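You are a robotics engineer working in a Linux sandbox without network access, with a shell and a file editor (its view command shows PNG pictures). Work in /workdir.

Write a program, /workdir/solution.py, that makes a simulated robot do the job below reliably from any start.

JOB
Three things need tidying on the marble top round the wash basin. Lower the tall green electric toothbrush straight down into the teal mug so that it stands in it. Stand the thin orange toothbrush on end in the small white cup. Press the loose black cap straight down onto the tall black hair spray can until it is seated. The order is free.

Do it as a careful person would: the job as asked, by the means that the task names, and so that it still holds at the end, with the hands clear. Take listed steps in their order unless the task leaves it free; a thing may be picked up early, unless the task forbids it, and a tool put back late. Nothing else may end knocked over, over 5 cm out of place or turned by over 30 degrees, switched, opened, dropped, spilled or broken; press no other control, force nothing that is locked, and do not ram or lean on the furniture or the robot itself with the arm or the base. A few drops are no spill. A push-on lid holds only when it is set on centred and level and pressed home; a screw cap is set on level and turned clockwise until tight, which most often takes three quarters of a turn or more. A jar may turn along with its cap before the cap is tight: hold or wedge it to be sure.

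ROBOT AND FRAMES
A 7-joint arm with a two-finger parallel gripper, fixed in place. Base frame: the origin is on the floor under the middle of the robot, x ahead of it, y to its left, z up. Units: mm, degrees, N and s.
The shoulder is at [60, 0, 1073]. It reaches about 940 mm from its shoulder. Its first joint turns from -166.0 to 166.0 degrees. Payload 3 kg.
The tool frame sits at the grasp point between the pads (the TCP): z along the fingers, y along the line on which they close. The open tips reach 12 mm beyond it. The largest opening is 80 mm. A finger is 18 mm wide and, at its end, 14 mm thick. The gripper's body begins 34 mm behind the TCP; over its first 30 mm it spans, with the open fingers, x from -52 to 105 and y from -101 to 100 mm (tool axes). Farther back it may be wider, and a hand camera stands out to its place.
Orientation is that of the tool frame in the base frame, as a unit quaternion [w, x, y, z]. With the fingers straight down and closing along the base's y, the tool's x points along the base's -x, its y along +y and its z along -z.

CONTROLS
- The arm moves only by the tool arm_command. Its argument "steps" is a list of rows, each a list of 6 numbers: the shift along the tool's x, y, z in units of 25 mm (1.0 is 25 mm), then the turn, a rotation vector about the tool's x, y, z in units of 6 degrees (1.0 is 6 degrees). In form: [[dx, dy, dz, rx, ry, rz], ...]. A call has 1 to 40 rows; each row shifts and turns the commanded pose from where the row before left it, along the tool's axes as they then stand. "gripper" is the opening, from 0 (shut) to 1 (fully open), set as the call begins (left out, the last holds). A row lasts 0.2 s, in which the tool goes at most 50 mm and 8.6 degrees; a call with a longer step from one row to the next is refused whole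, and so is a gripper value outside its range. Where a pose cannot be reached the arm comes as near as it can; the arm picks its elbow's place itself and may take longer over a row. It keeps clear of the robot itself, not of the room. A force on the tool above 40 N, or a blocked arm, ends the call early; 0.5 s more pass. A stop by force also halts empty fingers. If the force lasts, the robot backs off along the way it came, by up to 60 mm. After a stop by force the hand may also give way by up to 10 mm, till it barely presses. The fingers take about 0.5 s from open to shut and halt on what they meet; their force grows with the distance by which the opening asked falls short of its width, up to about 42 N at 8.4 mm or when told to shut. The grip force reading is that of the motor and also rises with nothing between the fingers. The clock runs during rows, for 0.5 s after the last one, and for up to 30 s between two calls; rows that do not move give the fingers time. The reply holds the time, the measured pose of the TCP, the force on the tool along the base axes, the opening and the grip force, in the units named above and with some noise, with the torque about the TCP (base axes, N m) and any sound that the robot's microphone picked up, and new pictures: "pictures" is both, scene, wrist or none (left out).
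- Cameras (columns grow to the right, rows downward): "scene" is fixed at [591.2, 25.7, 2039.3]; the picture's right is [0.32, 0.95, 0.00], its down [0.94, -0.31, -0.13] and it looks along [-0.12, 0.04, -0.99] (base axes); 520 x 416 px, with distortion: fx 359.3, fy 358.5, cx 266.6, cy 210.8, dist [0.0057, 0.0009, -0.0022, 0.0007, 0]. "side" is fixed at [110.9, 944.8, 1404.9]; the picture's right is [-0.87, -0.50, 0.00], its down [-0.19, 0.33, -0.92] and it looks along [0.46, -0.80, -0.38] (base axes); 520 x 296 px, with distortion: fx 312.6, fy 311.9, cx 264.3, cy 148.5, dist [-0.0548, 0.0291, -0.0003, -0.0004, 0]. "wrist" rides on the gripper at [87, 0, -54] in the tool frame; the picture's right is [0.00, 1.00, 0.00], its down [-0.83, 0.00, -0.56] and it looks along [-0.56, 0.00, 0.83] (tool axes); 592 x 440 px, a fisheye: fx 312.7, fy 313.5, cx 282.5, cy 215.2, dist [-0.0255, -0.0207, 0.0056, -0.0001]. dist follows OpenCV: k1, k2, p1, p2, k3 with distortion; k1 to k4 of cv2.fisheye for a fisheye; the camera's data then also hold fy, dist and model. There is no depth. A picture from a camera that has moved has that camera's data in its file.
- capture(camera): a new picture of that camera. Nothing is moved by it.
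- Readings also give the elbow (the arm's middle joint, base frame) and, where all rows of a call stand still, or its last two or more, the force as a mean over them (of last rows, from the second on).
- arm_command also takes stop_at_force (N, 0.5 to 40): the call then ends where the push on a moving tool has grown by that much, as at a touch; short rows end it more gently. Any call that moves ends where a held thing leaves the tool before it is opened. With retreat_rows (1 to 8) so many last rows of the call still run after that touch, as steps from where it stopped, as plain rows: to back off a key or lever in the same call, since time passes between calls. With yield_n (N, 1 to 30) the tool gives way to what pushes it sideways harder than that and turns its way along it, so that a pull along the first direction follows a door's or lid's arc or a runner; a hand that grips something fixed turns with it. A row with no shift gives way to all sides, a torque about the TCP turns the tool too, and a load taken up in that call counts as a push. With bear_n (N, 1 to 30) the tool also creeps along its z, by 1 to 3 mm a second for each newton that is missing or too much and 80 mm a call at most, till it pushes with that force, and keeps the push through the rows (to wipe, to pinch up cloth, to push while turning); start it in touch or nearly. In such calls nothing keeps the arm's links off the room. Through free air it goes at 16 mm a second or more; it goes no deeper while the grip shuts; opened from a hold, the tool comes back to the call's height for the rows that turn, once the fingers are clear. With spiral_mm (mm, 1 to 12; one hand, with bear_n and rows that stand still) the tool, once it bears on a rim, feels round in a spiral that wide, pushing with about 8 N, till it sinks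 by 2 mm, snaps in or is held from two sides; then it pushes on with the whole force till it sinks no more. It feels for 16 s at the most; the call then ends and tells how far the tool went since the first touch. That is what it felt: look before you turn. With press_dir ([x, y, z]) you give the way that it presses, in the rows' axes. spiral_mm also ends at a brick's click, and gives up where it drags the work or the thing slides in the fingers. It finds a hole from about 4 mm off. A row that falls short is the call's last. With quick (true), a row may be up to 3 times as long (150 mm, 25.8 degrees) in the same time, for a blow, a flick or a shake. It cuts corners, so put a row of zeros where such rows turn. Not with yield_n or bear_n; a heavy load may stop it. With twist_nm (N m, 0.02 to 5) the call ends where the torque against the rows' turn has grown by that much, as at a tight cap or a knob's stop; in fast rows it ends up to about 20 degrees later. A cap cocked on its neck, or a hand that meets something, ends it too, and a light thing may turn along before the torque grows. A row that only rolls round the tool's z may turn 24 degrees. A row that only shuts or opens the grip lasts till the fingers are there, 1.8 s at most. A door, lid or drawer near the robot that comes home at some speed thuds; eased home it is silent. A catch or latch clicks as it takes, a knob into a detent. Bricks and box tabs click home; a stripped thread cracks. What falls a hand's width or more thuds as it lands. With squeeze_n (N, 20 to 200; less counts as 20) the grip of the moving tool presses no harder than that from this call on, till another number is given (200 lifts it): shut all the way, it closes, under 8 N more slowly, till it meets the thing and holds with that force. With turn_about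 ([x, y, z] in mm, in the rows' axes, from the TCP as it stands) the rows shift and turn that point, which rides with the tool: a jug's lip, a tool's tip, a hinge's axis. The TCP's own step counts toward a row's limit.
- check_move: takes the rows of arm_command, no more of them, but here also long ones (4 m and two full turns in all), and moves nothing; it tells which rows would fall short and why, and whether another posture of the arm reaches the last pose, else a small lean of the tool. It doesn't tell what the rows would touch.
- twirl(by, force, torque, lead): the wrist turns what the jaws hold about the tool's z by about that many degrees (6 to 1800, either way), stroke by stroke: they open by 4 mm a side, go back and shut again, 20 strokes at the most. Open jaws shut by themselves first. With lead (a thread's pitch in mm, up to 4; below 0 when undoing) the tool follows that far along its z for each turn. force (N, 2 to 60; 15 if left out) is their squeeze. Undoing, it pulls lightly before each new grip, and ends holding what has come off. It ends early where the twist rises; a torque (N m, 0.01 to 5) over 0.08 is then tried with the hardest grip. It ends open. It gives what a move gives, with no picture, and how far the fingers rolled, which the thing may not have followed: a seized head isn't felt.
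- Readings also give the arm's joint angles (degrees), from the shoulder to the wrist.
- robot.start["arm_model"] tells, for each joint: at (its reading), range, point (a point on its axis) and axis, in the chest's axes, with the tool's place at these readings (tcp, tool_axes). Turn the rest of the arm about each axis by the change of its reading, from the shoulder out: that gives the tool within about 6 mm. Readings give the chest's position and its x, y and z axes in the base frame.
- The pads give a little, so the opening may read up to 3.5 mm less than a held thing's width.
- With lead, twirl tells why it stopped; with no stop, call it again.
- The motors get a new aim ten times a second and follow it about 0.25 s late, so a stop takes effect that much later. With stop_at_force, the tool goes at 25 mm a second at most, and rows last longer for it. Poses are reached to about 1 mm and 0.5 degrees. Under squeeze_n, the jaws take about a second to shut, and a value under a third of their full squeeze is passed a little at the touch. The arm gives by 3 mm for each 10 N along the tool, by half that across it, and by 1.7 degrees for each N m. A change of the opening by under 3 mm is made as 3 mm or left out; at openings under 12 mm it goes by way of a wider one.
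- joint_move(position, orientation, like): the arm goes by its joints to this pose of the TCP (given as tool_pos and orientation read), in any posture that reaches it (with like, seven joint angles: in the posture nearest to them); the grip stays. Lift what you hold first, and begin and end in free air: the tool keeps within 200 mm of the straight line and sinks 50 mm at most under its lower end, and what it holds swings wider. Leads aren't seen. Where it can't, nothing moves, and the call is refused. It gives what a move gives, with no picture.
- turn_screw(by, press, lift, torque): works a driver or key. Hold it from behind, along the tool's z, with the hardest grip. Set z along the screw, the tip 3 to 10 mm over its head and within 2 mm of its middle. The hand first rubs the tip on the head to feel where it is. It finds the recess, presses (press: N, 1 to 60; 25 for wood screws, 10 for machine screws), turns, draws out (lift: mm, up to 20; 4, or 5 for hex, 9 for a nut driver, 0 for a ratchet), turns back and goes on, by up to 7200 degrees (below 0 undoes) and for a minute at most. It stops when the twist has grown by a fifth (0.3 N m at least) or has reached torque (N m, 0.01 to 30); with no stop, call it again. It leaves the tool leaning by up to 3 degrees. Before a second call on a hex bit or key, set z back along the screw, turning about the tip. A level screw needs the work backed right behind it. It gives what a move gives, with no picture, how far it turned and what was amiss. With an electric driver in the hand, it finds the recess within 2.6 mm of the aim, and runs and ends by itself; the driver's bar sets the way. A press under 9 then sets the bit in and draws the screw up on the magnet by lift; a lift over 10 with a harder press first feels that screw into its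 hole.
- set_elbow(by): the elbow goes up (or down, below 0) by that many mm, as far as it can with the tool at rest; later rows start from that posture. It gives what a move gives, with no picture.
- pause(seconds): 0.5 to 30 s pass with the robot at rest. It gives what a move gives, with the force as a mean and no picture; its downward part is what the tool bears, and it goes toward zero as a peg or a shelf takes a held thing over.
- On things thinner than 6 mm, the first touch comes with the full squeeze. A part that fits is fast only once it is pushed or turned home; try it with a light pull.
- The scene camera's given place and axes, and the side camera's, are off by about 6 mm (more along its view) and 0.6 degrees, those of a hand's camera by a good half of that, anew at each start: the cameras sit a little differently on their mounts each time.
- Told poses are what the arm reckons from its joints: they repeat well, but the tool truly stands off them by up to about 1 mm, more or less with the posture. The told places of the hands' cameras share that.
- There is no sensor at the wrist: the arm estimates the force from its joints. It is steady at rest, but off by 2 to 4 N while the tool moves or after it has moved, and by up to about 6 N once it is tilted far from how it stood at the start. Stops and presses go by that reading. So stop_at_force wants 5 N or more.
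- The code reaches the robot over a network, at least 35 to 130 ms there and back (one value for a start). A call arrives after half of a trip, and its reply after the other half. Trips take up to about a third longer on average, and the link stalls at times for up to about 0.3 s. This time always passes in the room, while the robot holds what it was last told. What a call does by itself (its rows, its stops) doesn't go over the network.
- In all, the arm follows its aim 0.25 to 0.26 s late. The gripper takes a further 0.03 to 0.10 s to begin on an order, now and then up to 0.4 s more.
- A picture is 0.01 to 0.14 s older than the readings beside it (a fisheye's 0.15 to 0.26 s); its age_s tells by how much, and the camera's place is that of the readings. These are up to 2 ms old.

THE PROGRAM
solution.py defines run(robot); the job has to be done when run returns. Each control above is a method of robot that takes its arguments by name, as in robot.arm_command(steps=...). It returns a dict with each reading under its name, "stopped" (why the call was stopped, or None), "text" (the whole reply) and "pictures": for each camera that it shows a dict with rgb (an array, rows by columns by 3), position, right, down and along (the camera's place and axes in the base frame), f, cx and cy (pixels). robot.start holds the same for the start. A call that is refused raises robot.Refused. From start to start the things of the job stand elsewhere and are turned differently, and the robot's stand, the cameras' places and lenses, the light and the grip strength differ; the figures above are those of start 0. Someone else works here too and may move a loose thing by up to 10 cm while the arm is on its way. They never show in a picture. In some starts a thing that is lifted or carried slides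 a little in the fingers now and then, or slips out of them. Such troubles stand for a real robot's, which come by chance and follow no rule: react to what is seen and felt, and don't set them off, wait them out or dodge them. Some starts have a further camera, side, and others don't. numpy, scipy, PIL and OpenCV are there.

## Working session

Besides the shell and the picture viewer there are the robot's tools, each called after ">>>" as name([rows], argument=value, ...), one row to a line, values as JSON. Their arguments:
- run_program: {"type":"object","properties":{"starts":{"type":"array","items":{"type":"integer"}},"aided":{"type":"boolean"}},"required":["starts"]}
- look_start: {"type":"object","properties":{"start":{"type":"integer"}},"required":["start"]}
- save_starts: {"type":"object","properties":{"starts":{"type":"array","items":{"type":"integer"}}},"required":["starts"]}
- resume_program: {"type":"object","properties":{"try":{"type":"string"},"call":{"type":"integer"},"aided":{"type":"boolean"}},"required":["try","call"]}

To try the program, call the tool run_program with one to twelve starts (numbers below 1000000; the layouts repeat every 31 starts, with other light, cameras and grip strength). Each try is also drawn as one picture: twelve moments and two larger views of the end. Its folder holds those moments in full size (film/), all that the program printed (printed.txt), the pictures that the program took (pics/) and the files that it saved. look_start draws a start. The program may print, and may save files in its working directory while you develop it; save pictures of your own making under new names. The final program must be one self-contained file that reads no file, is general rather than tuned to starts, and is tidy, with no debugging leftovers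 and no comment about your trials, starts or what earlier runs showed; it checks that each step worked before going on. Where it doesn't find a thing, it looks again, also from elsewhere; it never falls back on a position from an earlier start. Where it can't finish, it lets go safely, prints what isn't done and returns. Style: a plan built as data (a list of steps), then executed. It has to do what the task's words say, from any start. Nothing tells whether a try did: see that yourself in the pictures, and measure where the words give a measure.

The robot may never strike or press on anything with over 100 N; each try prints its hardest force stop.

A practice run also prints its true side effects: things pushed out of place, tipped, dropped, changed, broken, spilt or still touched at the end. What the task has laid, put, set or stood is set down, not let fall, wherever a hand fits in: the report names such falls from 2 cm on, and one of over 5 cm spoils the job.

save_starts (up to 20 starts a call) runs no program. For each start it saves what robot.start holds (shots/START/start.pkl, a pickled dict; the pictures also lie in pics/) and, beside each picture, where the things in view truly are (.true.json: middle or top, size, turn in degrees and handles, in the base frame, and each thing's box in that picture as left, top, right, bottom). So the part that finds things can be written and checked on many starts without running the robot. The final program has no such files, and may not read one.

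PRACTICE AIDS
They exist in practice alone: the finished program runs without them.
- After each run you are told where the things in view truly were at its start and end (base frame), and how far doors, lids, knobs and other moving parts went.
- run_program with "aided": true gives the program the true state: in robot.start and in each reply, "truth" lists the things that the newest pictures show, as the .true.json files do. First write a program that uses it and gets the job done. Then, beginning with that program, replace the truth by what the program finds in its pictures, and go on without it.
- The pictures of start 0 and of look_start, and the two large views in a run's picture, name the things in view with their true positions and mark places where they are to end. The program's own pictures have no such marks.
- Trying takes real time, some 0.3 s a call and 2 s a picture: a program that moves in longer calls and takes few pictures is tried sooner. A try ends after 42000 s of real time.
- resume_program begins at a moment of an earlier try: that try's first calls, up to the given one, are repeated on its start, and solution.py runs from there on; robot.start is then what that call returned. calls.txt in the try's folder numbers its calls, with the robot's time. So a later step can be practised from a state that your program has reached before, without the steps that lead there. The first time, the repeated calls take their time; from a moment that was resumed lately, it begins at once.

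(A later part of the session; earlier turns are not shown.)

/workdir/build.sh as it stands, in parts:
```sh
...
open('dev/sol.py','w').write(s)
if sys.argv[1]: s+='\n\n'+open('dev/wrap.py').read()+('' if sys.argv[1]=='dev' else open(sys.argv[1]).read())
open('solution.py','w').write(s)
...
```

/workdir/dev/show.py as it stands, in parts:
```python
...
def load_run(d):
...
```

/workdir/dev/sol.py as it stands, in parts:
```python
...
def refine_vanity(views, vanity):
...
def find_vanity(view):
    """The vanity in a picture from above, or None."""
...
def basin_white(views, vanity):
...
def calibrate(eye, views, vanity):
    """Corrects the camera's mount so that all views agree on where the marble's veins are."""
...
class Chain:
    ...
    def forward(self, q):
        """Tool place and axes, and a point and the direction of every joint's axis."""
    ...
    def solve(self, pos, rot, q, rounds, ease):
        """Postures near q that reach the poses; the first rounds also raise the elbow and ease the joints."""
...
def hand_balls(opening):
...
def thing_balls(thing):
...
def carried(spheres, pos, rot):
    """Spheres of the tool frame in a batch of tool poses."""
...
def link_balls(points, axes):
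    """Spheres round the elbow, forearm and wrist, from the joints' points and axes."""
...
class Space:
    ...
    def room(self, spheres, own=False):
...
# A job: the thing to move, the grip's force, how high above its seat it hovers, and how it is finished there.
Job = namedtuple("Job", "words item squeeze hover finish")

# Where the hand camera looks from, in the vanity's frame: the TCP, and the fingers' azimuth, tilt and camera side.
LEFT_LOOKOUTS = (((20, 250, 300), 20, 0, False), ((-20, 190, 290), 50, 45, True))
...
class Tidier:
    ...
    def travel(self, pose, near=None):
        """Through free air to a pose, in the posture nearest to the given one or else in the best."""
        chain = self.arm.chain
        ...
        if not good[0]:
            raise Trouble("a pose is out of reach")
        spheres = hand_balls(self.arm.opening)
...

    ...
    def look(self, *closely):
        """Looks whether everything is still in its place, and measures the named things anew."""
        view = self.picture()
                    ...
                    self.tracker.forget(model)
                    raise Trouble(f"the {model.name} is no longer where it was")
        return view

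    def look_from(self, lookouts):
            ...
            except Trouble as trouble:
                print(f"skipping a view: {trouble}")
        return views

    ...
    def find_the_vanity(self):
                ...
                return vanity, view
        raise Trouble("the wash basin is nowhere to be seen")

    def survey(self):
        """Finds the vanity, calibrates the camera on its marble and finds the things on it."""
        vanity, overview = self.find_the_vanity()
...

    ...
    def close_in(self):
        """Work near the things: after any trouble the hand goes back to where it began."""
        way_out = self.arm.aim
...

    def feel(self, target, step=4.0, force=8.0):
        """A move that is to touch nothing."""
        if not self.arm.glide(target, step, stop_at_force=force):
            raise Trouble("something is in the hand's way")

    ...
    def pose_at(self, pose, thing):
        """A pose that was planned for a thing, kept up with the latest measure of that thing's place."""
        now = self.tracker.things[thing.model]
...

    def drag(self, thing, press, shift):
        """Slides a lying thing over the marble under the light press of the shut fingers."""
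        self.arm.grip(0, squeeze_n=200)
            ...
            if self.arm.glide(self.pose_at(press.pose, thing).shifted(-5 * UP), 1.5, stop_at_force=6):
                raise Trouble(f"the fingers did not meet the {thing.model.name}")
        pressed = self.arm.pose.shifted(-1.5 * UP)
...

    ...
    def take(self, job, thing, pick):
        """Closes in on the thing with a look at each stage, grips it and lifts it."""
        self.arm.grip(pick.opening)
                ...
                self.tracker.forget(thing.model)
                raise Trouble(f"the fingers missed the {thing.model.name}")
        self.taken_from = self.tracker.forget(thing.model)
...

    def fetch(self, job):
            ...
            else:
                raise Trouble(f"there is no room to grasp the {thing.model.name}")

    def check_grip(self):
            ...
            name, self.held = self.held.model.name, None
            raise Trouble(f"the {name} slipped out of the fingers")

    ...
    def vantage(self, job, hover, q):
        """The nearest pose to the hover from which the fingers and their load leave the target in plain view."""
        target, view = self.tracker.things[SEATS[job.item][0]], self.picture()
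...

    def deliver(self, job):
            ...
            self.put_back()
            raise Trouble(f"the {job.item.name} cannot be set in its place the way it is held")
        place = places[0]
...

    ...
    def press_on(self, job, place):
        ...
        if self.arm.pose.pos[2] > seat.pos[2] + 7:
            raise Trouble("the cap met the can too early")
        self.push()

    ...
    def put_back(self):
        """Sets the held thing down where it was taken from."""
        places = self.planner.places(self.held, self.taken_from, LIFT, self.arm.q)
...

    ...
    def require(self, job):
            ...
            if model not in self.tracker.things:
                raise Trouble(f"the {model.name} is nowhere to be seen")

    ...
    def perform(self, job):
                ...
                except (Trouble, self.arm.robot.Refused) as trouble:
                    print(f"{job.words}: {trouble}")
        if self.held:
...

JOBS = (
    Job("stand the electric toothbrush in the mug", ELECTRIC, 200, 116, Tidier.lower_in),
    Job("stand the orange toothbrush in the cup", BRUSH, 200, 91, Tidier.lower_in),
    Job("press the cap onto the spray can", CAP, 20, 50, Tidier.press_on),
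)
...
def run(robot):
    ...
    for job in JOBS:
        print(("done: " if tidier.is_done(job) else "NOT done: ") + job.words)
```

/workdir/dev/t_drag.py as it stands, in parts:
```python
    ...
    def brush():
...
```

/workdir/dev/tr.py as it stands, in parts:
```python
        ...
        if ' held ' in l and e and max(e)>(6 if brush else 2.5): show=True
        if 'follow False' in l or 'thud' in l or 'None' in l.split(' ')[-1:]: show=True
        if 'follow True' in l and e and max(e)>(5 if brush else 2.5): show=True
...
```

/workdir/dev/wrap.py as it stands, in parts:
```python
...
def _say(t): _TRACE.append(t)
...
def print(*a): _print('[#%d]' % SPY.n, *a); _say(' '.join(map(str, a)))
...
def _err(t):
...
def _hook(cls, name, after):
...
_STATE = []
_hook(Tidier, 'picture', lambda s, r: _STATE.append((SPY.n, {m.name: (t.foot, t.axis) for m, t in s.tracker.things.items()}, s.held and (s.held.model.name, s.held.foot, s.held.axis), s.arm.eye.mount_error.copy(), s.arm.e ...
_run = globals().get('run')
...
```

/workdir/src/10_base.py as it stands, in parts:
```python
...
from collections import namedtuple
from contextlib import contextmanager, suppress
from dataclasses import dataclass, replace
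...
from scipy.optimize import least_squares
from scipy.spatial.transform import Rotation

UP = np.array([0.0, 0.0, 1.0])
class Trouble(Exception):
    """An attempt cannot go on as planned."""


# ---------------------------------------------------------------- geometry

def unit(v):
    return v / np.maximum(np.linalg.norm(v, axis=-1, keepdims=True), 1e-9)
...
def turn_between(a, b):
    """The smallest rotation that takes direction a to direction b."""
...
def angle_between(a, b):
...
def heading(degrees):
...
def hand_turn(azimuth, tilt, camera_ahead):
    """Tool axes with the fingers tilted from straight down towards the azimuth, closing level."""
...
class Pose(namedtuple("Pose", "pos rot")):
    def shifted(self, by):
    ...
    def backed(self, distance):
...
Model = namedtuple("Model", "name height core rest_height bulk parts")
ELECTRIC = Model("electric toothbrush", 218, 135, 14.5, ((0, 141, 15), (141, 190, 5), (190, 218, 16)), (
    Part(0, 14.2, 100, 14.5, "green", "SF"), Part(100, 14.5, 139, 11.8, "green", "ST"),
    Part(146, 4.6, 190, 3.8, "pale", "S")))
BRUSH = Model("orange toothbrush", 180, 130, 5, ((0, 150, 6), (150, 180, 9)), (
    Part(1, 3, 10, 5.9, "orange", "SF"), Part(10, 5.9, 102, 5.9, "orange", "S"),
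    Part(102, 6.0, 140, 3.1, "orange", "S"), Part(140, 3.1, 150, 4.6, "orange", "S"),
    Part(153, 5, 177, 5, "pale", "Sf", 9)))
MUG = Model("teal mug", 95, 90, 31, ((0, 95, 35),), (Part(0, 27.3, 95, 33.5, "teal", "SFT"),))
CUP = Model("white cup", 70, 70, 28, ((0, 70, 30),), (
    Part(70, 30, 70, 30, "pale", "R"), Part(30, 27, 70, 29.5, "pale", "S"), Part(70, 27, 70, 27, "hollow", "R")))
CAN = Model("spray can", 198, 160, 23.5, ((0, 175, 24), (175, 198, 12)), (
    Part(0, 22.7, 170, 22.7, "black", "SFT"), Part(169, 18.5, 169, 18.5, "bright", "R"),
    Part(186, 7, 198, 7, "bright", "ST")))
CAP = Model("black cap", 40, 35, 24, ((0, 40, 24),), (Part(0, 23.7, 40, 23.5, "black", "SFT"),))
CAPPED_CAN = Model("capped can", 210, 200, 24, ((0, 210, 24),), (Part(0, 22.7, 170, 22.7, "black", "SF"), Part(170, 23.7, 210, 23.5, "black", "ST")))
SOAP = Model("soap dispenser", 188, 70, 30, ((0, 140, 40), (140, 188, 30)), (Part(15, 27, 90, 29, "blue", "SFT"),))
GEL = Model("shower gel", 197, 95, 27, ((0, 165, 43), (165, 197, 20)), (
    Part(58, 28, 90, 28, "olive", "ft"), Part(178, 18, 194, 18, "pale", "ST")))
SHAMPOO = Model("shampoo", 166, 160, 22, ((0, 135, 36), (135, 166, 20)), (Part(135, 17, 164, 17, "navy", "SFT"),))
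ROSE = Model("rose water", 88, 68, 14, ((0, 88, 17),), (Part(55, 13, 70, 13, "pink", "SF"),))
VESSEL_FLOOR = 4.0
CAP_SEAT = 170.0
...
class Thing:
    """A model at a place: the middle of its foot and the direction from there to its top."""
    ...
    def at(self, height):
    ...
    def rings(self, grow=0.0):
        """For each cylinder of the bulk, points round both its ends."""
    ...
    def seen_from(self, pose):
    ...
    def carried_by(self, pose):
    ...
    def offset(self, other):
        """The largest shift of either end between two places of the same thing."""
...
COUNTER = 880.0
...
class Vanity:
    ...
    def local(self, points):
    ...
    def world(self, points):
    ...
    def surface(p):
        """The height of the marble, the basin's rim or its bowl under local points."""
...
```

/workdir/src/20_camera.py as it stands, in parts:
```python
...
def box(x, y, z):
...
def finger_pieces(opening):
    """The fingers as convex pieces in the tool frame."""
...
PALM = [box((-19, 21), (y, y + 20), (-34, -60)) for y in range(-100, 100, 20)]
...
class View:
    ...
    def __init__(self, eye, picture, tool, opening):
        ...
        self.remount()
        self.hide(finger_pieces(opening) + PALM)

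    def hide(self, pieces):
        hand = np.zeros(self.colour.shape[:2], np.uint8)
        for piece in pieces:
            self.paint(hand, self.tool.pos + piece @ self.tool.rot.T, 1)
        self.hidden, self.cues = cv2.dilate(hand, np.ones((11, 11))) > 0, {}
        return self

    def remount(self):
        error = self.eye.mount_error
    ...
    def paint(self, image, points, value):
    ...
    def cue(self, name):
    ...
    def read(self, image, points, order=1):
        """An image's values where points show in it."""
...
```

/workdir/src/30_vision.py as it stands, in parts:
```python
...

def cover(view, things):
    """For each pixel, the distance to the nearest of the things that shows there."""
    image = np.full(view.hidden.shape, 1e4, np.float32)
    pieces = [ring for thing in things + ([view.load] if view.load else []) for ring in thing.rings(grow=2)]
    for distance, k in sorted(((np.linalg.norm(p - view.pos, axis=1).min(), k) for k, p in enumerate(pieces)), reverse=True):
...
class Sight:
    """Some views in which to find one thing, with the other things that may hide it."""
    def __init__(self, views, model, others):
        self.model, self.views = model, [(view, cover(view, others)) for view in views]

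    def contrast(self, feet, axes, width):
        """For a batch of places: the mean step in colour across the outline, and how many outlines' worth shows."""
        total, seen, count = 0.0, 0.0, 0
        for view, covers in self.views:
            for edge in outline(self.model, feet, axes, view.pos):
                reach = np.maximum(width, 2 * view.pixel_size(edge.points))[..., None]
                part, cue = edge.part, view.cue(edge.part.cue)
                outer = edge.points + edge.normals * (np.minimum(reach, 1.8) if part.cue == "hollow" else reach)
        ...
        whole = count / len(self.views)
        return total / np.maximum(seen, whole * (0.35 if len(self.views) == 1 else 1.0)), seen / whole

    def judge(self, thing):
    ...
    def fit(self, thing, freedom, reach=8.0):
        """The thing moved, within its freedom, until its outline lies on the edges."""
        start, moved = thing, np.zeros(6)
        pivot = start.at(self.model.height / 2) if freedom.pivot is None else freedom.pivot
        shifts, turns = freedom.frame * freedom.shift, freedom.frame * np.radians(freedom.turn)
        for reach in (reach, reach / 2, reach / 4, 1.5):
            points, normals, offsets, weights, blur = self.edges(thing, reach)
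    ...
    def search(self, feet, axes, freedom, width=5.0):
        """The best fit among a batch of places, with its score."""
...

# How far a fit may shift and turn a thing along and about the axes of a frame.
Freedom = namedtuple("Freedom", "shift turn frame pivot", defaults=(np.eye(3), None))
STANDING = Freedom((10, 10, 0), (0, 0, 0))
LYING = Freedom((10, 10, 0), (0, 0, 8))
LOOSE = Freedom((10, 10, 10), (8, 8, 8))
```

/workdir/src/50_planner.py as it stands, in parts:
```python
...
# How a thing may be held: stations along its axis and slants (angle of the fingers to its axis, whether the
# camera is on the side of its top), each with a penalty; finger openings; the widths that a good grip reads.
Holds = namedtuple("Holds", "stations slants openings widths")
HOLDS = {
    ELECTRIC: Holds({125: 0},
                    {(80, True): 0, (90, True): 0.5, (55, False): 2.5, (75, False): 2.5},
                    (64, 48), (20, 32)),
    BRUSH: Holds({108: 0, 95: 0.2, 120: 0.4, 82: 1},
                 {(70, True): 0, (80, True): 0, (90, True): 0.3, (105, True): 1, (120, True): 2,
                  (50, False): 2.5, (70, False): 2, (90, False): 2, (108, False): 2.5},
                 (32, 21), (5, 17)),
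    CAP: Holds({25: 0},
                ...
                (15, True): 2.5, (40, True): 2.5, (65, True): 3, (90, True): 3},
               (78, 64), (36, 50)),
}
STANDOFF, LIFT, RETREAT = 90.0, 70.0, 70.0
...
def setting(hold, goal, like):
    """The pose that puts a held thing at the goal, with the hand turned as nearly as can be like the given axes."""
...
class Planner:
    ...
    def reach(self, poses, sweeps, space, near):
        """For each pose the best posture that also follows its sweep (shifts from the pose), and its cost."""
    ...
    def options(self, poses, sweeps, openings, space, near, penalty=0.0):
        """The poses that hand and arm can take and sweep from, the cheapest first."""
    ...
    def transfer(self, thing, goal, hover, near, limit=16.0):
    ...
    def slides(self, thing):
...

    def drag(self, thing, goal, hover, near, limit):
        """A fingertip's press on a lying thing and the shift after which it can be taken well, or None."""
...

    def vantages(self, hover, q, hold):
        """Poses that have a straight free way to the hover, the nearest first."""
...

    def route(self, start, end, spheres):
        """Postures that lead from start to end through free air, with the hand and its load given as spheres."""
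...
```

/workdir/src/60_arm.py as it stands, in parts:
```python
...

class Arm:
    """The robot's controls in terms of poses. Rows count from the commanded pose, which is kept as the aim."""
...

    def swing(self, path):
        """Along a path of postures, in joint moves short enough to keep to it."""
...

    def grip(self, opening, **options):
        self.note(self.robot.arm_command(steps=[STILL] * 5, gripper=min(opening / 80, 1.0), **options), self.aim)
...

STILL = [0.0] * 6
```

View /workdir/tmp/a.png

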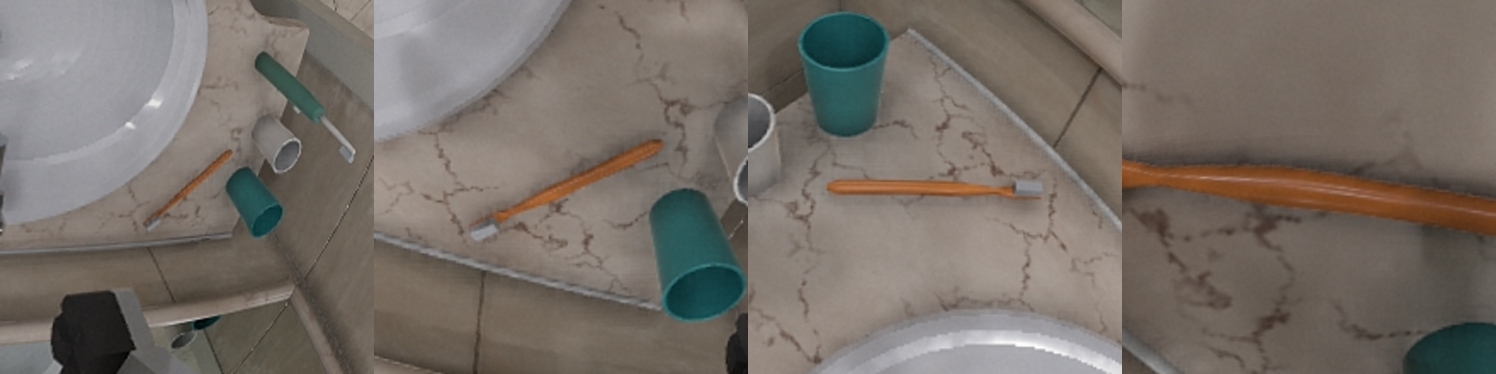

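```bash
cd /workdir && cp -r src tmp/src_013 && cat > src/35_tracker.py <<'E'
# ---------------------------------------------------------------- keeping track of what is where

# Where each of the loose things belongs: in or on what, and with its foot how high above the foot of that.
SEATS = {ELECTRIC: (MUG, VESSEL_FLOOR), BRUSH: (CUP, VESSEL_FLOOR), CAP: (CAN, CAP_SEAT)}
NEEDED = (MUG, ELECTRIC, CUP, BRUSH, CAN, CAP)
BYSTANDERS = (SOAP, GEL, SHAMPOO, ROSE)
# The score from which an outline counts as found.
FOUND = {MUG: 0.6, ELECTRIC: 0.5, CUP: 0.5, BRUSH: 0.5, CAN: 0.35, CAP: 0.6,
         SOAP: 0.3, GEL: 0.3, SHAMPOO: 0.4, ROSE: 0.4}


class Tracker:
    """The places of the things that are not in the hand, each with the views that show it there."""

    def __init__(self, vanity):
        self.vanity, self.things, self.evidence = vanity, {}, {}
        self.doubted, self.delivered = set(), set()

    def knows(self, model):
        return model in self.things and model not in self.doubted

    def sight(self, model, views):
        return Sight(views, model, [thing for thing in self.things.values() if thing.model is not model])

    def goal(self, model):
        target, height = SEATS[model]
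        return Thing(model, self.things[target].at(height), UP)

    def free_spots(self, model, spots, around):
        keep = np.ones(len(spots), bool) if around is None else np.linalg.norm((spots - around)[:, :2], axis=1) < 150
        for other in self.things.values():
            if other.model is not model and other.tilt < 10 and other.foot[2] < COUNTER + 2:
                keep &= np.linalg.norm((spots - other.foot)[:, :2], axis=1) > other.model.bulk[0][2]
        return spots[keep]

    def lying(self, model, views, around):
        """Places of a thing that lies on the marble or in the basin, about the spots that show its colour."""
        def resting(points):
            height = COUNTER + self.vanity.surface(self.vanity.local(points)) + model.rest_height
            return np.column_stack([points[:, :2], height])

        spots = resting(self.free_spots(model, self.vanity.spots(5, basin_too=True), around))
        colour = sum(np.nan_to_num(view.read(view.cue(model.parts[0].cue), spots)) for view in views)
        spot, angle, share = box(np.argsort(-colour)[:120], np.arange(0, 360, 6.0), (0.2, 0.5, 0.8)).T
        core = model.core * heading(angle)
        feet = resting(spots[spot.astype(int)] - share[:, None] * core)
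        ends = resting(feet + core)
        return feet, unit(ends - feet)

    def in_vessel(self, model):
        """Places of a thing in its vessel, upright or leaning."""
        vessel = SEATS[model][0]
        play = vessel.bulk[0][2] - 4 - model.bulk[0][2]
        shifts = play * np.vstack([[0, 0, 0], heading(np.arange(0, 360, 30.0)), heading(np.arange(0, 360, 60.0)) / 2])
        feet, mouths = np.repeat(shifts, len(shifts), 0), np.tile(shifts, (len(shifts), 1))
        return self.goal(model).foot + 0.8 * feet, unit(mouths - 0.8 * feet + vessel.height * UP)

    def candidates(self, model, views, around):
        """Batches of places where a thing may be, each with its freedom and a handicap for being unusual."""
        if model is not BRUSH:
            spots = self.free_spots(model, self.vanity.spots(6), around)
            yield spots, np.tile(UP, (len(spots), 1)), STANDING, 0.0
        if model in SEATS:
            feet, axes = self.lying(model, views, around)
            flat = np.isclose(feet[:, 2], COUNTER + model.rest_height) & np.isclose(axes[:, 2], 0)
            handicap = 0.0 if model is BRUSH else 0.1
            yield feet[flat], axes[flat], LYING, handicap
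            yield feet[~flat], axes[~flat], LOOSE, handicap + 0.08

    def best_place(self, model, views, around=None):
        sight, best = self.sight(model, views), (None, -1.0, None)
        for feet, axes, freedom, handicap in self.candidates(model, views, around):
            if len(feet):
                thing, score = sight.search(feet, axes, freedom)
                if score - handicap > best[1]:
                    best = thing, score - handicap, freedom
        if model is BRUSH and best[0]:
            return right_way_round(sight, best[0], best[2]), *best[1:]
        return best

    def in_seat(self, model, views):
        """The thing, if the views show it in or on what it belongs to."""
        sight, goal = self.sight(model, views), self.goal(model)
        if model is CAP:
            nozzle = self.things[CAN].at(np.array([184.0, 190.0, 196.0]))
            return goal if sight.colour("black", nozzle) > 0.5 else None
        sight.least = 0.35
        thing, score = sight.search(*self.in_vessel(model), IN_VESSEL)
        return thing if score > FOUND[model] else None

    def find(self, model, views):
        """Looks for a thing: first where it was put, then all over the vanity."""
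        self.things.pop(model, None)
        self.doubted.discard(model)
        thing, freedom = None, IN_VESSEL
        if model in self.delivered and SEATS[model][0] in self.things:
            thing = self.in_seat(model, views)
        if not thing:
            thing, score, freedom = self.best_place(model, views)
            if score < FOUND[model]:
                return False
        self.things[model], self.evidence[model] = thing, (views, freedom)
        return True

    def follow(self, model, view, closely):
        """Brings a thing's place up to date with a new view. False if it is no longer there."""
        thing, (views, freedom), sight = self.things[model], self.evidence[model], self.sight(model, [view])
        stay, shown = sight.judge(thing)
        if shown > (0.35 if closely else 0.7):
            if max(stay, sight.judge(sight.fit(thing, freedom, 4))[0]) < FOUND[model] * (0.4 if closely else 0.2):
                return False
            if closely:
                views = views[-3:] + [view]
                self.things[model] = self.sight(model, views).fit(thing, freedom, 4)
                self.evidence[model] = views, freedom
        elif closely:
            other, score, _ = self.best_place(model, [view], thing.at(model.core / 2))
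            return score < FOUND[model] + 0.15 or other.offset(thing) < 12 or sight.judge(other)[1] < 0.5
        return True

    def is_seated(self, model):
        return self.knows(model) and self.knows(SEATS[model][0]) and self.evidence[model][1] is IN_VESSEL


def right_way_round(sight, brush, freedom):
    """The toothbrush shows much the same outline end for end; its pale bristles tell which way it lies."""
    def merit(thing):
        return sight.judge(thing)[0] + 0.4 * sight.colour("pale", thing.at(np.array([159.0, 165.0, 171.0])) + 10 * UP)

    turned = [sight.fit(Thing(BRUSH, brush.at(length), -brush.axis), freedom) for length in (145, 160, 175)]
    return max([brush] + turned, key=merit)


class Hold:
    """A thing in the fingers: its place in the tool frame, and how it looked there when it was gripped."""
    SHARE = 0.12

    def __init__(self, thing, view, opening):
        held = thing.seen_from(view.tool)
        self.thing = replace(held, foot=held.foot * [1, 0, 1], axis=unit(held.axis * [1, 0, 1]))
        self.model, self.opening, self.cue = thing.model, opening, thing.model.parts[0].cue
        self.pixels = (cover(view, [thing], grow=-1) < 1e3) & (view.cue(self.cue) > 0.6)

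    def lost_share(self, view):
        return np.sum(view.cue(self.cue)[self.pixels] < 0.25) / max(self.pixels.sum(), 500)

    def has_shifted(self, view, opening):
        thinner = self.model is not CAP and abs(opening - self.opening) > 1.5
        return thinner or self.lost_share(view) > self.SHARE
E
python3 - <<'E'
import re
def sub(f,a,b,n=1):
    s=open(f).read(); assert a in s,(f,a); open(f,'w').write(s.replace(a,b,n))
def between(f,a,b,new):
    s=open(f).read(); i=s.index(a); j=s.index(b,i) if b else len(s); open(f,'w').write(s[:i]+new+s[j:])
between('src/10_base.py','CAPPED_CAN = ','SOAP = Model(','')
sub('src/10_base.py','from scipy.spatial','from scipy.sparse.csgraph import dijkstra\nfrom scipy.spatial')
f='src/20_camera.py'
between(f,'        self.hide(finger_pieces','    def remount','''        hand = np.zeros(self.colour.shape[:2], np.uint8)
        for piece in finger_pieces(opening) + PALM:
            self.paint(hand, tool.pos + piece @ tool.rot.T, 1)
        self.hidden = cv2.dilate(hand, np.ones((11, 11))) > 0

''')
f='src/30_vision.py'
sub(f,'def cover(view, things):','def cover(view, things, grow=2.0):')
sub(f,'thing.rings(grow=2)]','thing.rings(grow)]')
sub(f,'''[(view, cover(view, others)) for view in views]
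''','''[(view, cover(view, others)) for view in views]
        # Where less than so many outlines' worth shows, the score is cut in proportion.
        self.least = 0.35 if len(views) == 1 else 1.0

    def colour(self, cue, points):
        """How strongly a colour shows at some points, on the mean."""
        values = np.concatenate([view.read(view.cue(cue), points) for view, _ in self.views])
        return np.nansum(values) / max(np.isfinite(values).sum(), 1)
''')
sub(f,'whole * (0.35 if len(self.views) == 1 else 1.0)','whole * self.least')
sub(f,'LOOSE = Freedom((10, 10, 10), (8, 8, 8))','LOOSE = Freedom((10, 10, 10), (8, 8, 8))\nIN_VESSEL = Freedom((4, 4, 1), (4, 4, 0))')
between(f,'# How far a fit may','STANDING =','# How far a fit may shift a thing along the base axes, and turn it about them.\nFreedom = namedtuple("Freedom", "shift turn")\n')
sub(f,'''        pivot = start.at(self.model.height / 2) if freedom.pivot is None else freedom.pivot
        shifts, turns = freedom.frame * freedom.shift, freedom.frame * np.radians(freedom.turn)
''','''        pivot = start.at(self.model.height / 2)
        shifts, turns = np.diag(freedom.shift), np.diag(np.radians(freedom.turn))
''')
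f='src/50_planner.py'
sub(f,'Holds({125: 0}','Holds({122: 0}')
between(f,'    def drag(','    def vantages','''    def press(self, point, shift, space, near):
        """The best option, or None, for setting the shut fingertips on a point, sliding them so far and lifting them."""
        rots = [hand_turn(azimuth, tilt, False) for tilt in (0, 15, 28) for azimuth in np.arange(0, 360, 15.0)]
        poses = [Pose(point - rot @ [9 * (rot[2, 0] < -0.1), 0, 12], rot) for rot in rots]
        sweeps = np.array([[STANDOFF * UP, shift, shift + STANDOFF * UP]] * len(poses))
        return next(iter(self.options(poses, sweeps, (0,), space, near, [-rot[2, 0] for rot in rots])), None)

    def drag(self, thing, goal, hover, near, limit):
        """A fingertip's press on a lying thing and the shift after which it can be taken well, or None."""
        best, space = None, self.space(without=[thing.model])
        for shift in self.slides(thing):
            fare = 2 + np.linalg.norm(shift) / 200
            after = self.transfer(replace(thing, foot=thing.foot + shift), goal, hover, near, limit - fare)
            for station in (80, 55, 100) if after else ():
                press = self.press(thing.at(station) + thing.model.rest_height * UP, shift, space, near)
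                cost = fare + after.cost + abs(station - 80) / 80 + press.cost / 2 if press else np.inf
                if cost < limit:
                    limit, best = cost, (press, shift)
        return best

''')
between(f,'    def route(',None,'''    def route(self, start, end, hand, load=None):
        """Postures that lead from start to end through free air, for a hand given as spheres and what it holds."""
        space, hub = self.space(), self.vanity.world([-110, 0, 360])

        def clearances(q):
            pos, rot, points, axes = self.chain.forward(q)
            gaps = [space.room(carried(hand, pos, rot)), space.room(link_balls(points, axes), own=True)]
            if load:
                spheres = carried(thing_balls(load), pos, rot)
                gaps += [space.room(spheres - [0, 0, sag, 0]) for sag in (0, HOLDS[load.model].sag)]
            return np.array(gaps).T

        def eased(q, shifts):
            pose = self.chain.pose(q)
            pos = np.array([pose.pos + rise * UP + share * (hub - pose.pos) for rise, share in shifts])
            return self.chain.solve(pos, pose.rot[None], np.tile(q, (len(pos), 1)), 12, 0)[0]

        def passable(a, b, margin):
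            q = a + np.linspace(0, 1, int(np.abs(b - a).max() / 2) + 2)[:, None] * (b - a)
            leeway = [gaps - 2 + 0.7 * np.abs(q - at).max(1, keepdims=True) for at, gaps in zip(nodes, at_ends)]
            return np.all(clearances(q) > np.minimum(np.min(leeway, 0), margin))

        shifts = [(60, 0), (130, 0), (0, 0.3), (70, 0.4), (140, 0.4), (30, 0.8), (100, 1)]
        nodes = np.vstack([start, end, *(eased(q, shifts) for q in (start, end, (start + end) / 2))])
        at_ends, dice = clearances(nodes[:2]), np.random.default_rng(0)
        for margin in (25, 12, 12, 8):
            steps = np.abs(nodes[:, None] - nodes)
            lengths, sound = steps.max(-1) + steps.sum(-1) / 5 + 10, set()
            for _ in range(120):
                distance, before = dijkstra(lengths, indices=1, return_predecessors=True)
                if not np.isfinite(distance[0]):
                    break
                path = [0]
                while path[-1] != 1:
                    path.append(before[path[-1]])
                for a, b in zip(path, path[1:]):
                    if (a, b) not in sound and not passable(nodes[a], nodes[b], margin):
                        lengths[a, b] = lengths[b, a] = np.inf
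                        break
                    sound.add((a, b))
                else:
                    return nodes[path[1:]]
            others = np.clip(nodes + dice.normal(0, 15, nodes.shape), self.chain.low + 5, self.chain.high - 5)
            nodes = np.vstack([nodes, others[np.argsort(-clearances(others).min(1))[:8]]])
        raise Trouble("no free way for the arm")
''')
sub(f,'each with a penalty; finger openings; the widths that a good grip reads.','each with a penalty; finger openings; the widths that a good grip reads;\n# and how far it can slide down in the fingers without falling out.')
sub(f,'"stations slants openings widths"','"stations slants openings widths sag"')
sub(f,'(64, 48), (20, 32))','(64, 48), (20, 32), 45)');sub(f,'(32, 21), (5, 17))','(32, 21), (5, 17), 40)');sub(f,'(78, 64), (36, 50))','(78, 64), (34, 50), 15)')
f='src/60_arm.py'
between(f,'    def swing','    def grip','''    def swing(self, path, stride=45.0):
        """Along a path of postures, in joint moves short enough to keep to it."""
        for end in path:
            start = self.q
            count = int(np.abs(end - start).max() / stride) + 1
            for k in range(1, count + 1):
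                q = start + (end - start) * k / count
                pose = self.chain.pose(q)
                x, y, z, w = map(float, Rotation.from_matrix(pose.rot).as_quat())
                try:
                    reply = self.robot.joint_move(position=pose.pos.tolist(), orientation=[w, x, y, z], like=q.tolist())
                except self.robot.Refused as refusal:
                    if stride < 10:
                        raise Trouble(f"a joint move was refused ({refusal})") from refusal
                    self.swing([q], stride / 3)
                    continue
                self.note(reply)
                if self.stopped:
                    raise Trouble(f"the arm was stopped on its way ({self.stopped})")

''')
sub(f,'\n\n\nSTILL = [0.0] * 6','');sub(f,'class Arm:','STILL = [0.0] * 6\n\n\nclass Arm:')
E
cat > src/70_skills.py <<'E'
# ---------------------------------------------------------------- doing the work

# A job: the thing to move, the grip's force, how high above its seat it hovers, and how it is finished there.
Job = namedtuple("Job", "words item squeeze hover finish")

# Where the hand camera looks from, in the vanity's frame: the TCP, and the fingers' azimuth, tilt and camera side.
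LEFT_LOOKOUTS = (((20, 250, 300), 20, 0, False), ((-20, 190, 290), 50, 45, True))
RIGHT_LOOKOUTS = (((0, -170, 290), -45, 45, True), ((20, -250, 300), -15, 0, False))
OTHER_LOOKOUTS = (((-120, 0, 300), 0, 10, False), ((-130, 340, 300), 0, 30, True), ((90, 130, 300), 90, 40, True),
                  ((90, -110, 300), -90, 40, True), ((-130, -330, 300), 0, 30, True))
# Stands for whatever may be on the counter, as long as that has not been looked at.
UNKNOWN = Model("unknown", 225, 0, 0, ((0, 225, 560),), ())
ATTEMPTS = 7


class Tidier:
    def __init__(self, robot):
        self.arm, self.tracker, self.planner, self.view = Arm(robot), None, None, None
        self.hold, self.pick, self.shifted, self.snapped = None, None, False, False

    # ---- getting about and looking

    def travel(self, pose, near=None):
        """Through free air to a pose, in the posture nearest to the given one or else in the best."""
        if near is None:
            q, cost = self.planner.reach([pose], np.zeros((1, 0, 3)), self.planner.space(), self.arm.q)
            good = np.isfinite(cost)
        else:
            q, good = self.arm.chain.solve(pose.pos[None], pose.rot[None], near[None], 20, 0)
        if not good[0]:
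            raise Trouble("a pose is out of reach")
        self.arm.swing(self.planner.route(self.arm.q, q[0], hand_balls(self.arm.opening), self.hold and self.hold.thing))

    def rise(self):
        """Straight up until the hand is above the tallest things, as far as the arm can."""
        pose = self.arm.pose
        lowest = (carried(hand_balls(80), pose.pos[None], pose.rot[None])[0] @ [0, 0, 1, -1]).min()
        height = COUNTER + UNKNOWN.height + 15 - lowest
        if height > 0:
            q, _ = self.arm.chain.solve(pose.pos[None] + height * UP, pose.rot[None], self.arm.q[None], 20, 0)
            self.travel(self.arm.chain.pose(q[0]), q[0])

    def picture(self):
        """A new view, in which what the fingers hold is checked."""
        self.view = self.arm.look()
        if self.hold:
            self.check_grip()
            self.shifted = self.shifted or self.hold.has_shifted(self.view, self.arm.opening)
            self.view.load = self.hold.thing.carried_by(self.view.tool)
        return self.view

    def look(self, *closely):
        """Looks whether everything is still in its place, and measures the named things anew."""
        view, tracker = self.picture(), self.tracker
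        for model in NEEDED:
            covered = model in tracker.delivered or model is CAN and CAP in tracker.delivered
            if tracker.knows(model) and not covered and not tracker.follow(model, view, model in closely):
                tracker.doubted |= {model} | {item for item in tracker.delivered if SEATS[item][0] is model}
                raise Trouble(f"the {model.name} is no longer where it was")

    def look_from(self, lookouts):
        vanity, views = self.tracker.vanity, []
        for place, azimuth, tilt, camera_ahead in lookouts:
            try:
                self.travel(Pose(vanity.world(place), hand_turn(vanity.yaw + azimuth, tilt, camera_ahead)))
                views.append(self.picture())
            except Trouble as trouble:
                print(f"skipping a view: {trouble}")
        return views

    def look_for(self, models, lookouts, views=()):
        """Looks from one place after another until two views or more show each of the things."""
        tracker = self.tracker
        for lookout in lookouts:
            if not all(map(tracker.knows, models)):
                views = [*views, *self.look_from([lookout])]
                for model in models if len(views) > 1 else ():
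                    if not tracker.knows(model) and not tracker.find(model, views) and len(views) > 2:
                        tracker.find(model, views[-2:])

    def look_again(self, models, near):
        """Rises clear of whatever may have come to stand below and finds the things anew, beginning near a place."""
        self.rise()
        tracker = self.tracker
        for model in models:
            tracker.things.pop(model, None)
        if not self.hold:
            self.arm.grip(80)
            self.planner.things = {UNKNOWN: Thing(UNKNOWN, tracker.vanity.origin, UP)}
        this, other = (LEFT_LOOKOUTS, RIGHT_LOOKOUTS)[::1 if tracker.vanity.local(near)[1] > 0 else -1]
        try:
            self.look_for(models, this + OTHER_LOOKOUTS + other)
        finally:
            self.planner.things = tracker.things

    def find_the_vanity(self):
        chain = self.arm.chain
        self.arm.grip(80)
        for azimuth, radius in ((0, 270), (-40, 270), (40, 270), (0, 350), (-85, 270), (85, 270)):
            pose = Pose(chain.shoulder + radius * heading(azimuth) + 280 * UP, hand_turn(azimuth, 0, False))
            q, _ = chain.solve(pose.pos[None], pose.rot[None], np.array([[azimuth, -30, 0, 110, 0, 90, 0.0]]), 40, 25)
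            self.arm.swing(q)
            view = self.arm.look()
            vanity = find_vanity(view)
            if vanity:
                return vanity, view
        raise Trouble("the wash basin is nowhere to be seen")

    def survey(self):
        """Finds the vanity, calibrates the camera on its marble and finds the things on it."""
        vanity, overview = self.find_the_vanity()
        self.tracker = Tracker(vanity)
        self.planner = Planner(self.arm.chain, vanity, {UNKNOWN: Thing(UNKNOWN, vanity.origin, UP)})
        views = [overview] + self.look_from(LEFT_LOOKOUTS[:1] + RIGHT_LOOKOUTS[::-1] + LEFT_LOOKOUTS[1:])
        self.arm.eye.white = basin_white(views, vanity)
        calibrate(self.arm.eye, views, vanity)
        self.tracker.vanity = self.planner.vanity = refine_vanity(views, vanity)[0]
        for model in 2 * (NEEDED + BYSTANDERS):
            self.tracker.find(model, views)
        self.look_for(NEEDED, OTHER_LOOKOUTS, views)
        self.planner.things = self.tracker.things

    @contextmanager
    def close_in(self):
        """Work near the things: after any trouble the hand goes back to where it began."""
        way_out = self.arm.aim
        try:
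            yield
        except Trouble:
            self.arm.glide(way_out, step=10)
            raise

    def feel(self, target, step=5.0):
        """A move that is to touch nothing."""
        if not self.arm.glide(target, step, stop_at_force=8):
            raise Trouble("something is in the hand's way")

    # ---- taking a thing up

    def pose_at(self, pose, thing):
        """A pose that was planned for a thing, kept up with the latest measure of that thing's place."""
        now = self.tracker.things[thing.model]
        rot = turn_between(thing.axis, now.axis)
        return Pose(now.foot + rot @ (pose.pos - thing.foot), rot @ pose.rot)

    def touch(self, thing, press):
        """Sets the shut fingertips down on a thing."""
        self.arm.grip(0, squeeze_n=200)
        self.travel(press.pose.shifted(STANDOFF * UP), press.q)
        with self.close_in():
            for height in (30, 7):
                self.look(thing.model)
                self.feel(self.pose_at(press.pose, thing).shifted(height * UP))
            self.look(thing.model)
            if self.arm.glide(self.pose_at(press.pose, thing).shifted(-5 * UP), 1.5, stop_at_force=6):
                self.tracker.doubted.add(thing.model)
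                raise Trouble(f"the fingers did not meet the {thing.model.name}")

    def drag(self, thing, press, shift):
        """Slides a lying thing over the marble under the light press of the shut fingers."""
        self.touch(thing, press)
        pressed = self.arm.pose.shifted(-1.5 * UP)
        self.arm.glide(pressed, pressing=True)
        self.arm.glide(pressed.shifted(shift), step=6, pressing=True, stop_at_force=12)
        self.arm.glide(self.arm.aim.shifted(STANDOFF * UP))
        self.look_again([thing.model], thing.foot + shift)

    def take(self, job, thing, pick):
        """Closes in on the thing with a look at each stage, grips it and lifts it."""
        self.arm.grip(pick.opening)
        self.travel(pick.pose.backed(STANDOFF), pick.q)
        with self.close_in():
            for distance in (35, 0):
                self.look(thing.model)
                self.feel(self.pose_at(pick.pose, thing).backed(distance))
            self.look(thing.model)
            self.arm.grip(0, squeeze_n=job.squeeze)
            narrowest, widest = HOLDS[thing.model].widths
            if not narrowest < self.arm.opening < widest:
                self.arm.grip(pick.opening)
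                self.tracker.doubted.add(thing.model)
                raise Trouble(f"the fingers missed the {thing.model.name}")
        self.hold = Hold(self.tracker.things.pop(thing.model), self.picture(), self.arm.opening)
        self.pick, self.shifted = pick._replace(pose=self.arm.aim, q=self.arm.q), False
        self.arm.glide(self.arm.aim.shifted(LIFT * UP), step=8)
        self.picture()
        self.check_hold()

    def fetch(self, job):
        """Takes the job's thing up; a toothbrush that lies too cramped for a good grasp is first slid aside."""
        for slides_left in (2, 1, 0):
            self.require(job)
            thing, goal = self.tracker.things[job.item], self.tracker.goal(job.item)
            pick = self.planner.transfer(thing, goal, job.hover, self.arm.q)
            cost, slide = pick.cost if pick else 20, None
            if job.item is BRUSH and self.tracker.evidence[BRUSH][1] is LYING and slides_left and cost > 3.5:
                slide = self.planner.drag(thing, goal, job.hover, self.arm.q, cost + 1)
            if slide:
                self.drag(thing, *slide)
            elif pick:
                return self.take(job, thing, pick)
            else:
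                raise Trouble(f"there is no room to grasp the {thing.model.name}")

    def check_grip(self):
        if self.arm.opening < 3:
            name, self.hold = self.hold.model.name, None
            raise Trouble(f"the {name} slipped out of the fingers")

    def check_hold(self):
        if self.shifted:
            raise Trouble(f"the {self.hold.model.name} has shifted in the fingers")

    # ---- putting it in its place

    def vantage(self, job, hover, q):
        """The nearest pose to the hover from which the fingers and their load leave the target in plain view."""
        target = self.tracker.things[SEATS[job.item][0]]
        sight, best = Sight([self.view], target.model, []), (hover, 0.0)
        for pose in self.planner.vantages(hover, q, self.hold.thing):
            shown = sight.judge(target.seen_from(pose).carried_by(self.view.tool))[1]
            if shown > best[1] + 0.05:
                best = pose, shown
            if shown > 0.75:
                break
        return best[0]

    def steer(self, job, height, step=5.0):
        """Looks at the target and the hold, then brings the held thing upright and centred so high above its seat."""
        self.look(SEATS[job.item][0])
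        self.check_hold()
        self.feel(setting(self.hold.thing, self.tracker.goal(job.item), self.arm.aim.rot).shifted(height * UP), step)

    def deliver(self, job):
        places = self.planner.places(self.hold.thing, self.tracker.goal(job.item), job.hover, self.arm.q)
        if not places:
            self.put_back()
            raise Trouble(f"the {job.item.name} cannot be set in its place the way it is held")
        place = places[0]
        self.travel(self.vantage(job, place.pose.shifted(job.hover * UP), place.q), place.q)
        with self.close_in():
            self.steer(job, job.hover, step=10)
        with self.close_in():
            job.finish(self, job)
        self.tracker.delivered.add(job.item)
        self.let_go(place.opening)

    def lower_in(self, job):
        """Straight down into the vessel until its floor is felt."""
        depth = SEATS[job.item][0].height - VESSEL_FLOOR
        self.steer(job, depth + 10)
        self.steer(job, depth - 30)
        floor = self.arm.aim.shifted((30 - depth) * UP)
        if job.item is BRUSH:
            # Should it tip, it tips towards its bristles, which face the hand: there the rim is to be near.
            floor = floor.shifted(-8 * unit(floor.rot[:, 2] * [1, 1, 0]))
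        if self.arm.glide(floor.shifted(8 * UP), 5, stop_at_force=6):
            self.arm.glide(floor.shifted(-10 * UP), 1.5, stop_at_force=6)

    def press_on(self, job):
        """Straight down onto the can, and on until the cap snaps home."""
        self.steer(job, 34)
        self.steer(job, 12)
        seat = self.arm.aim.shifted(-12 * UP)
        self.arm.glide(seat.shifted(-8 * UP), 1.2, stop_at_force=6)
        self.snapped = "snap" in self.arm.heard
        if self.arm.pose.pos[2] > seat.pos[2] + 8 and not self.snapped:
            self.shifted = True
            raise Trouble("the cap met the can too early")
        self.push()

    def push(self):
        """Harder and harder down until a snap is heard, the force is ample or the fingers slide; then eases off."""
        top = self.arm.pose.pos[2]
        for _ in range(12):
            if self.snapped or self.arm.force[2] > 30 or self.arm.pose.pos[2] < top - 7:
                break
            self.arm.glide(self.arm.aim.shifted(-2 * UP), 1.0, pressing=True)
            self.snapped = "snap" in self.arm.heard
        self.arm.glide(self.arm.aim.shifted((self.arm.pose.pos[2] - self.arm.aim.pos[2]) * UP))

    def press_home(self):
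        """Pushes a cap that sits loose on the can home with the fingertips."""
        cap = self.tracker.things[CAP]
        press = self.planner.press(cap.at(CAP.height), 0 * UP, self.planner.space(without=[CAP, CAN]), self.arm.q)
        if not press:
            raise Trouble("there is no room to press on the cap")
        self.touch(cap, press)
        self.snapped = "snap" in self.arm.heard
        self.push()
        self.arm.glide(self.arm.aim.shifted(STANDOFF * UP))

    def let_go(self, opening):
        thing, self.hold = self.hold.thing.carried_by(self.arm.pose), None
        self.arm.grip(opening)
        self.tracker.things[thing.model] = thing
        self.tracker.doubted.add(thing.model)
        self.arm.glide(self.arm.aim.backed(RETREAT), step=8)

    def put_back(self):
        """Sets the held thing down where it was taken from."""
        self.travel(self.pick.pose.shifted(LIFT * UP), self.pick.q)
        self.arm.glide(self.pick.pose.shifted(-8 * UP), 2.5, stop_at_force=6)
        self.let_go(self.pick.opening)

    # ---- whole jobs

    def require(self, job):
        """Finds the things that are in doubt, and those of the job if they are not known."""
        tracker, target = self.tracker, SEATS[job.item][0]
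        wanted = [target] if self.hold else [target, job.item]
        missing = [model for model in NEEDED if model in tracker.doubted or model in wanted and not tracker.knows(model)]
        if missing:
            near = next((tracker.things[m].foot for m in missing + wanted if m in tracker.things), self.arm.pose.pos)
            self.look_again(missing, near)
        for model in wanted:
            if not tracker.knows(model):
                raise Lost(f"the {model.name} is nowhere to be seen")

    def is_done(self, job):
        return bool(self.tracker) and self.tracker.is_seated(job.item) and (job.item is not CAP or self.snapped)

    def attempt(self, job):
        if self.hold:
            self.picture()
            if self.shifted:
                self.put_back()
        self.require(job)
        if not self.tracker.is_seated(job.item):
            if not self.hold:
                self.fetch(job)
            self.deliver(job)
            if job.item is not CAP:
                self.tracker.doubted.add(SEATS[job.item][0])
        elif not self.is_done(job):
            self.press_home()
            self.tracker.doubted.add(CAP)
        self.require(job)

    def perform(self, job):
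        for _ in range(ATTEMPTS):
            if self.is_done(job):
                break
            try:
                self.attempt(job)
            except (Trouble, self.arm.robot.Refused) as trouble:
                print(f"{job.words}: {trouble}")
                if isinstance(trouble, Lost):
                    break
        if self.hold:
            self.put_back()

    def review(self):
        """Looks once more at the toothbrushes, which were left alone while the hand worked elsewhere."""
        models = [model for model in (MUG, ELECTRIC, CUP, BRUSH) if model in self.tracker.things]
        if models:
            self.look_again(models, self.tracker.things[models[0]].foot)


JOBS = (
    Job("stand the electric toothbrush in the mug", ELECTRIC, 200, 145, Tidier.lower_in),
    Job("stand the orange toothbrush in the cup", BRUSH, 200, 115, Tidier.lower_in),
    Job("press the cap onto the spray can", CAP, 20, 50, Tidier.press_on),
)
PLAN = [
    (Tidier.survey,),
    *((Tidier.perform, job) for job in JOBS),
    (Tidier.review,),
    *((Tidier.perform, job) for job in JOBS),
    (Tidier.rise,),
]


def run(robot):
    tidier = Tidier(robot)
    for step, *arguments in PLAN:
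        try:
            step(tidier, *arguments)
        except (Trouble, robot.Refused) as trouble:
            print(f"{step.__name__}: {trouble}")
            if step is Tidier.survey or tidier.hold:
                break
    for job in JOBS:
        print(("done: " if tidier.is_done(job) else "NOT done: ") + job.words)
E
python3 - <<'E'
import re
def sub(f,a,b,n=1):
    s=open(f).read(); assert a in s,(f,a); open(f,'w').write(s.replace(a,b,n))
sub('src/10_base.py','''    """An attempt cannot go on as planned."""
''','''    """An attempt cannot go on as planned."""


class Lost(Trouble):
    """A thing has been looked for everywhere in vain."""
''')
sub('src/10_base.py',', suppress','')
sub('src/70_skills.py','LEFT_LOOKOUTS[:1] + RIGHT_LOOKOUTS[::-1] + LEFT_LOOKOUTS[1:]','RIGHT_LOOKOUTS[::-1] + LEFT_LOOKOUTS[::-1]')
f='dev/wrap.py'
s=open(f).read()
s=re.sub(r"_hook\(Tracker, 'find_seated'.*\n","_hook(Tracker, 'in_seat', lambda s, r, m, v: _say('#%d seated %s %s' % (SPY.n, m.name, _err(r))))\n",s)
s=re.sub(r"_hook\(Tidier, 'picture', lambda s, v.*\n","_hook(Tidier, 'picture', lambda s, v: s.hold and _say('#%d held s=%.1f slant=%.1f w=%.1f lost=%.2f/%d %s' % (SPY.n, -s.hold.thing.foot @ s.hold.thing.axis, angle_between(-s.hold.thing.axis, UP), s.arm.opening, s.hold.lost_share(v), s.hold.pixels.sum(), _err(v.load))))\n",s)
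s=s.replace("s.held and (s.held.model.name, s.held.foot, s.held.axis)","s.hold and (s.hold.model.name, s.hold.thing.foot, s.hold.thing.axis)")
open(f,'w').write(s)
E
sed -i "s/if 'follow False' in l or 'thud' in l or 'None' in l.split(' ')\[-1:\]: show=True/if 'follow False' in l or 'thud' in l or (' seated ' in l and l.endswith('None')) or re.search(r'lost=(0.0[6-9]|0.[1-9]|1)',l): show=True/" dev/tr.py
./build.sh dev; cat > tmp/e3.py <<'E'
"""seated scores (true / empty vessel) and lost share on unchanged holds"""
import sys,glob,time; sys.path.insert(0,'/workdir/dev')
from show import *
from multiprocessing import Pool
def one(r):
    log,V,van=load_run(r);A=list(V.values());out=r+' '
    tr=Tracker(van)
    for m in SEATS:
        H=[v for v in A if v.hold and v.hold.model is m]
        if not H: continue
        v=H[0];ld=v.load;v.load=None;h=Hold(ld,v,0);v.load=ld
        out+='| %s px %5d lost %.2f '%(m.name[:4],h.pixels.sum(),max(h.lost_share(v) for v in H))
        after=[v for v in A if v.n>H[-1].n][1:3]
        for vs,things in ((after,after and after[-1].things),(A[1:3] if m is CAP else A[3:5],H[0].things)):
            if len(vs)<2: continue
            tr.things={k:t for k,t in things.items() if k is not m};si=tr.sight(m,vs);si.least=.35
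            out+='%.2f '%(si.colour('black',tr.things[CAN].at(np.array([184.,190,196]))) if m is CAP else si.search(*tr.in_vessel(m),IN_VESSEL)[1])
    return out
if __name__=='__main__':
    runs=[d.split('/')[-1] for p in sys.argv[1:] for d in sorted(glob.glob(f'/workdir/runs/{p}*'))]
    with Pool(2) as p:
        for l in p.imap(one,runs): print(l,flush=True)
E
export OMP_NUM_THREADS=1 OPENBLAS_NUM_THREADS=1; python3 tmp/e3.py 013; python3 tmp/e1.py 013_start10 007_start23 007_start12
```

```text
013_start10 | elec px  4462 lost 0.15 0.79 0.26 | oran px  3846 lost 0.01 0.59 0.05 | blac px 14062 lost 0.01 1.31 0.00 
013_start11 | elec px  4671 lost 0.21 0.92 0.24 | oran px  3678 lost 0.20 0.60 0.05 | blac px 12640 lost 0.00 1.06 0.00 
013_start4 | elec px  4483 lost 0.08 0.75 0.24 | oran px  2961 lost 0.05 0.48 0.05 | blac px 14856 lost 0.01 1.09 0.02 
013_start5 | elec px  3841 lost 0.03 0.90 0.22 | oran px  3108 lost 0.17 0.53 0.15 | blac px 16221 lost 0.02 1.12 0.00 
013_start6 | elec px  4738 lost 0.13 0.77 0.23 | oran px  5682 lost 0.22 0.56 0.06 | blac px 11684 lost 0.00 1.07 0.00 
013_start7 | elec px  3477 lost 0.00 0.92 0.25 | oran px  4093 lost 0.00 0.56 0.07 | blac px 15246 lost 0.01 1.18 0.02 
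013_start8 | elec px  3916 lost 0.09 0.89 0.20 | oran px  3364 lost 0.07 0.52 0.15 | blac px 13434 lost 0.09 0.01 
013_start9 | elec px  3995 lost 0.00 0.88 0.25 | oran px  3491 lost 0.05 0.61 0.06 | blac px 13718 lost 0.01 1.06 0.00 
['teal mug', 'electric toothbrush', 'white cup', 'orange toothbrush', 'spray can', 'black cap']
013_start10 0.98   1.0 | 0.90   0.8 | 0.84   0.7 | 0.72   1.6 fl 0.81 | 0.62   0.7 | 0.84   0.3  
007_start23 0.96   1.2 | 0.92   1.4 | 0.79   1.2 | 0.64   8.9 fl 0.58 | 0.61   0.8 | 0.90   0.7  
007_start12 0.97   0.7 | 0.89   0.6 | 0.79   0.5 | 0.79   1.3 fl 0.72 | 0.67   2.5 | 0.84   2.2  
```

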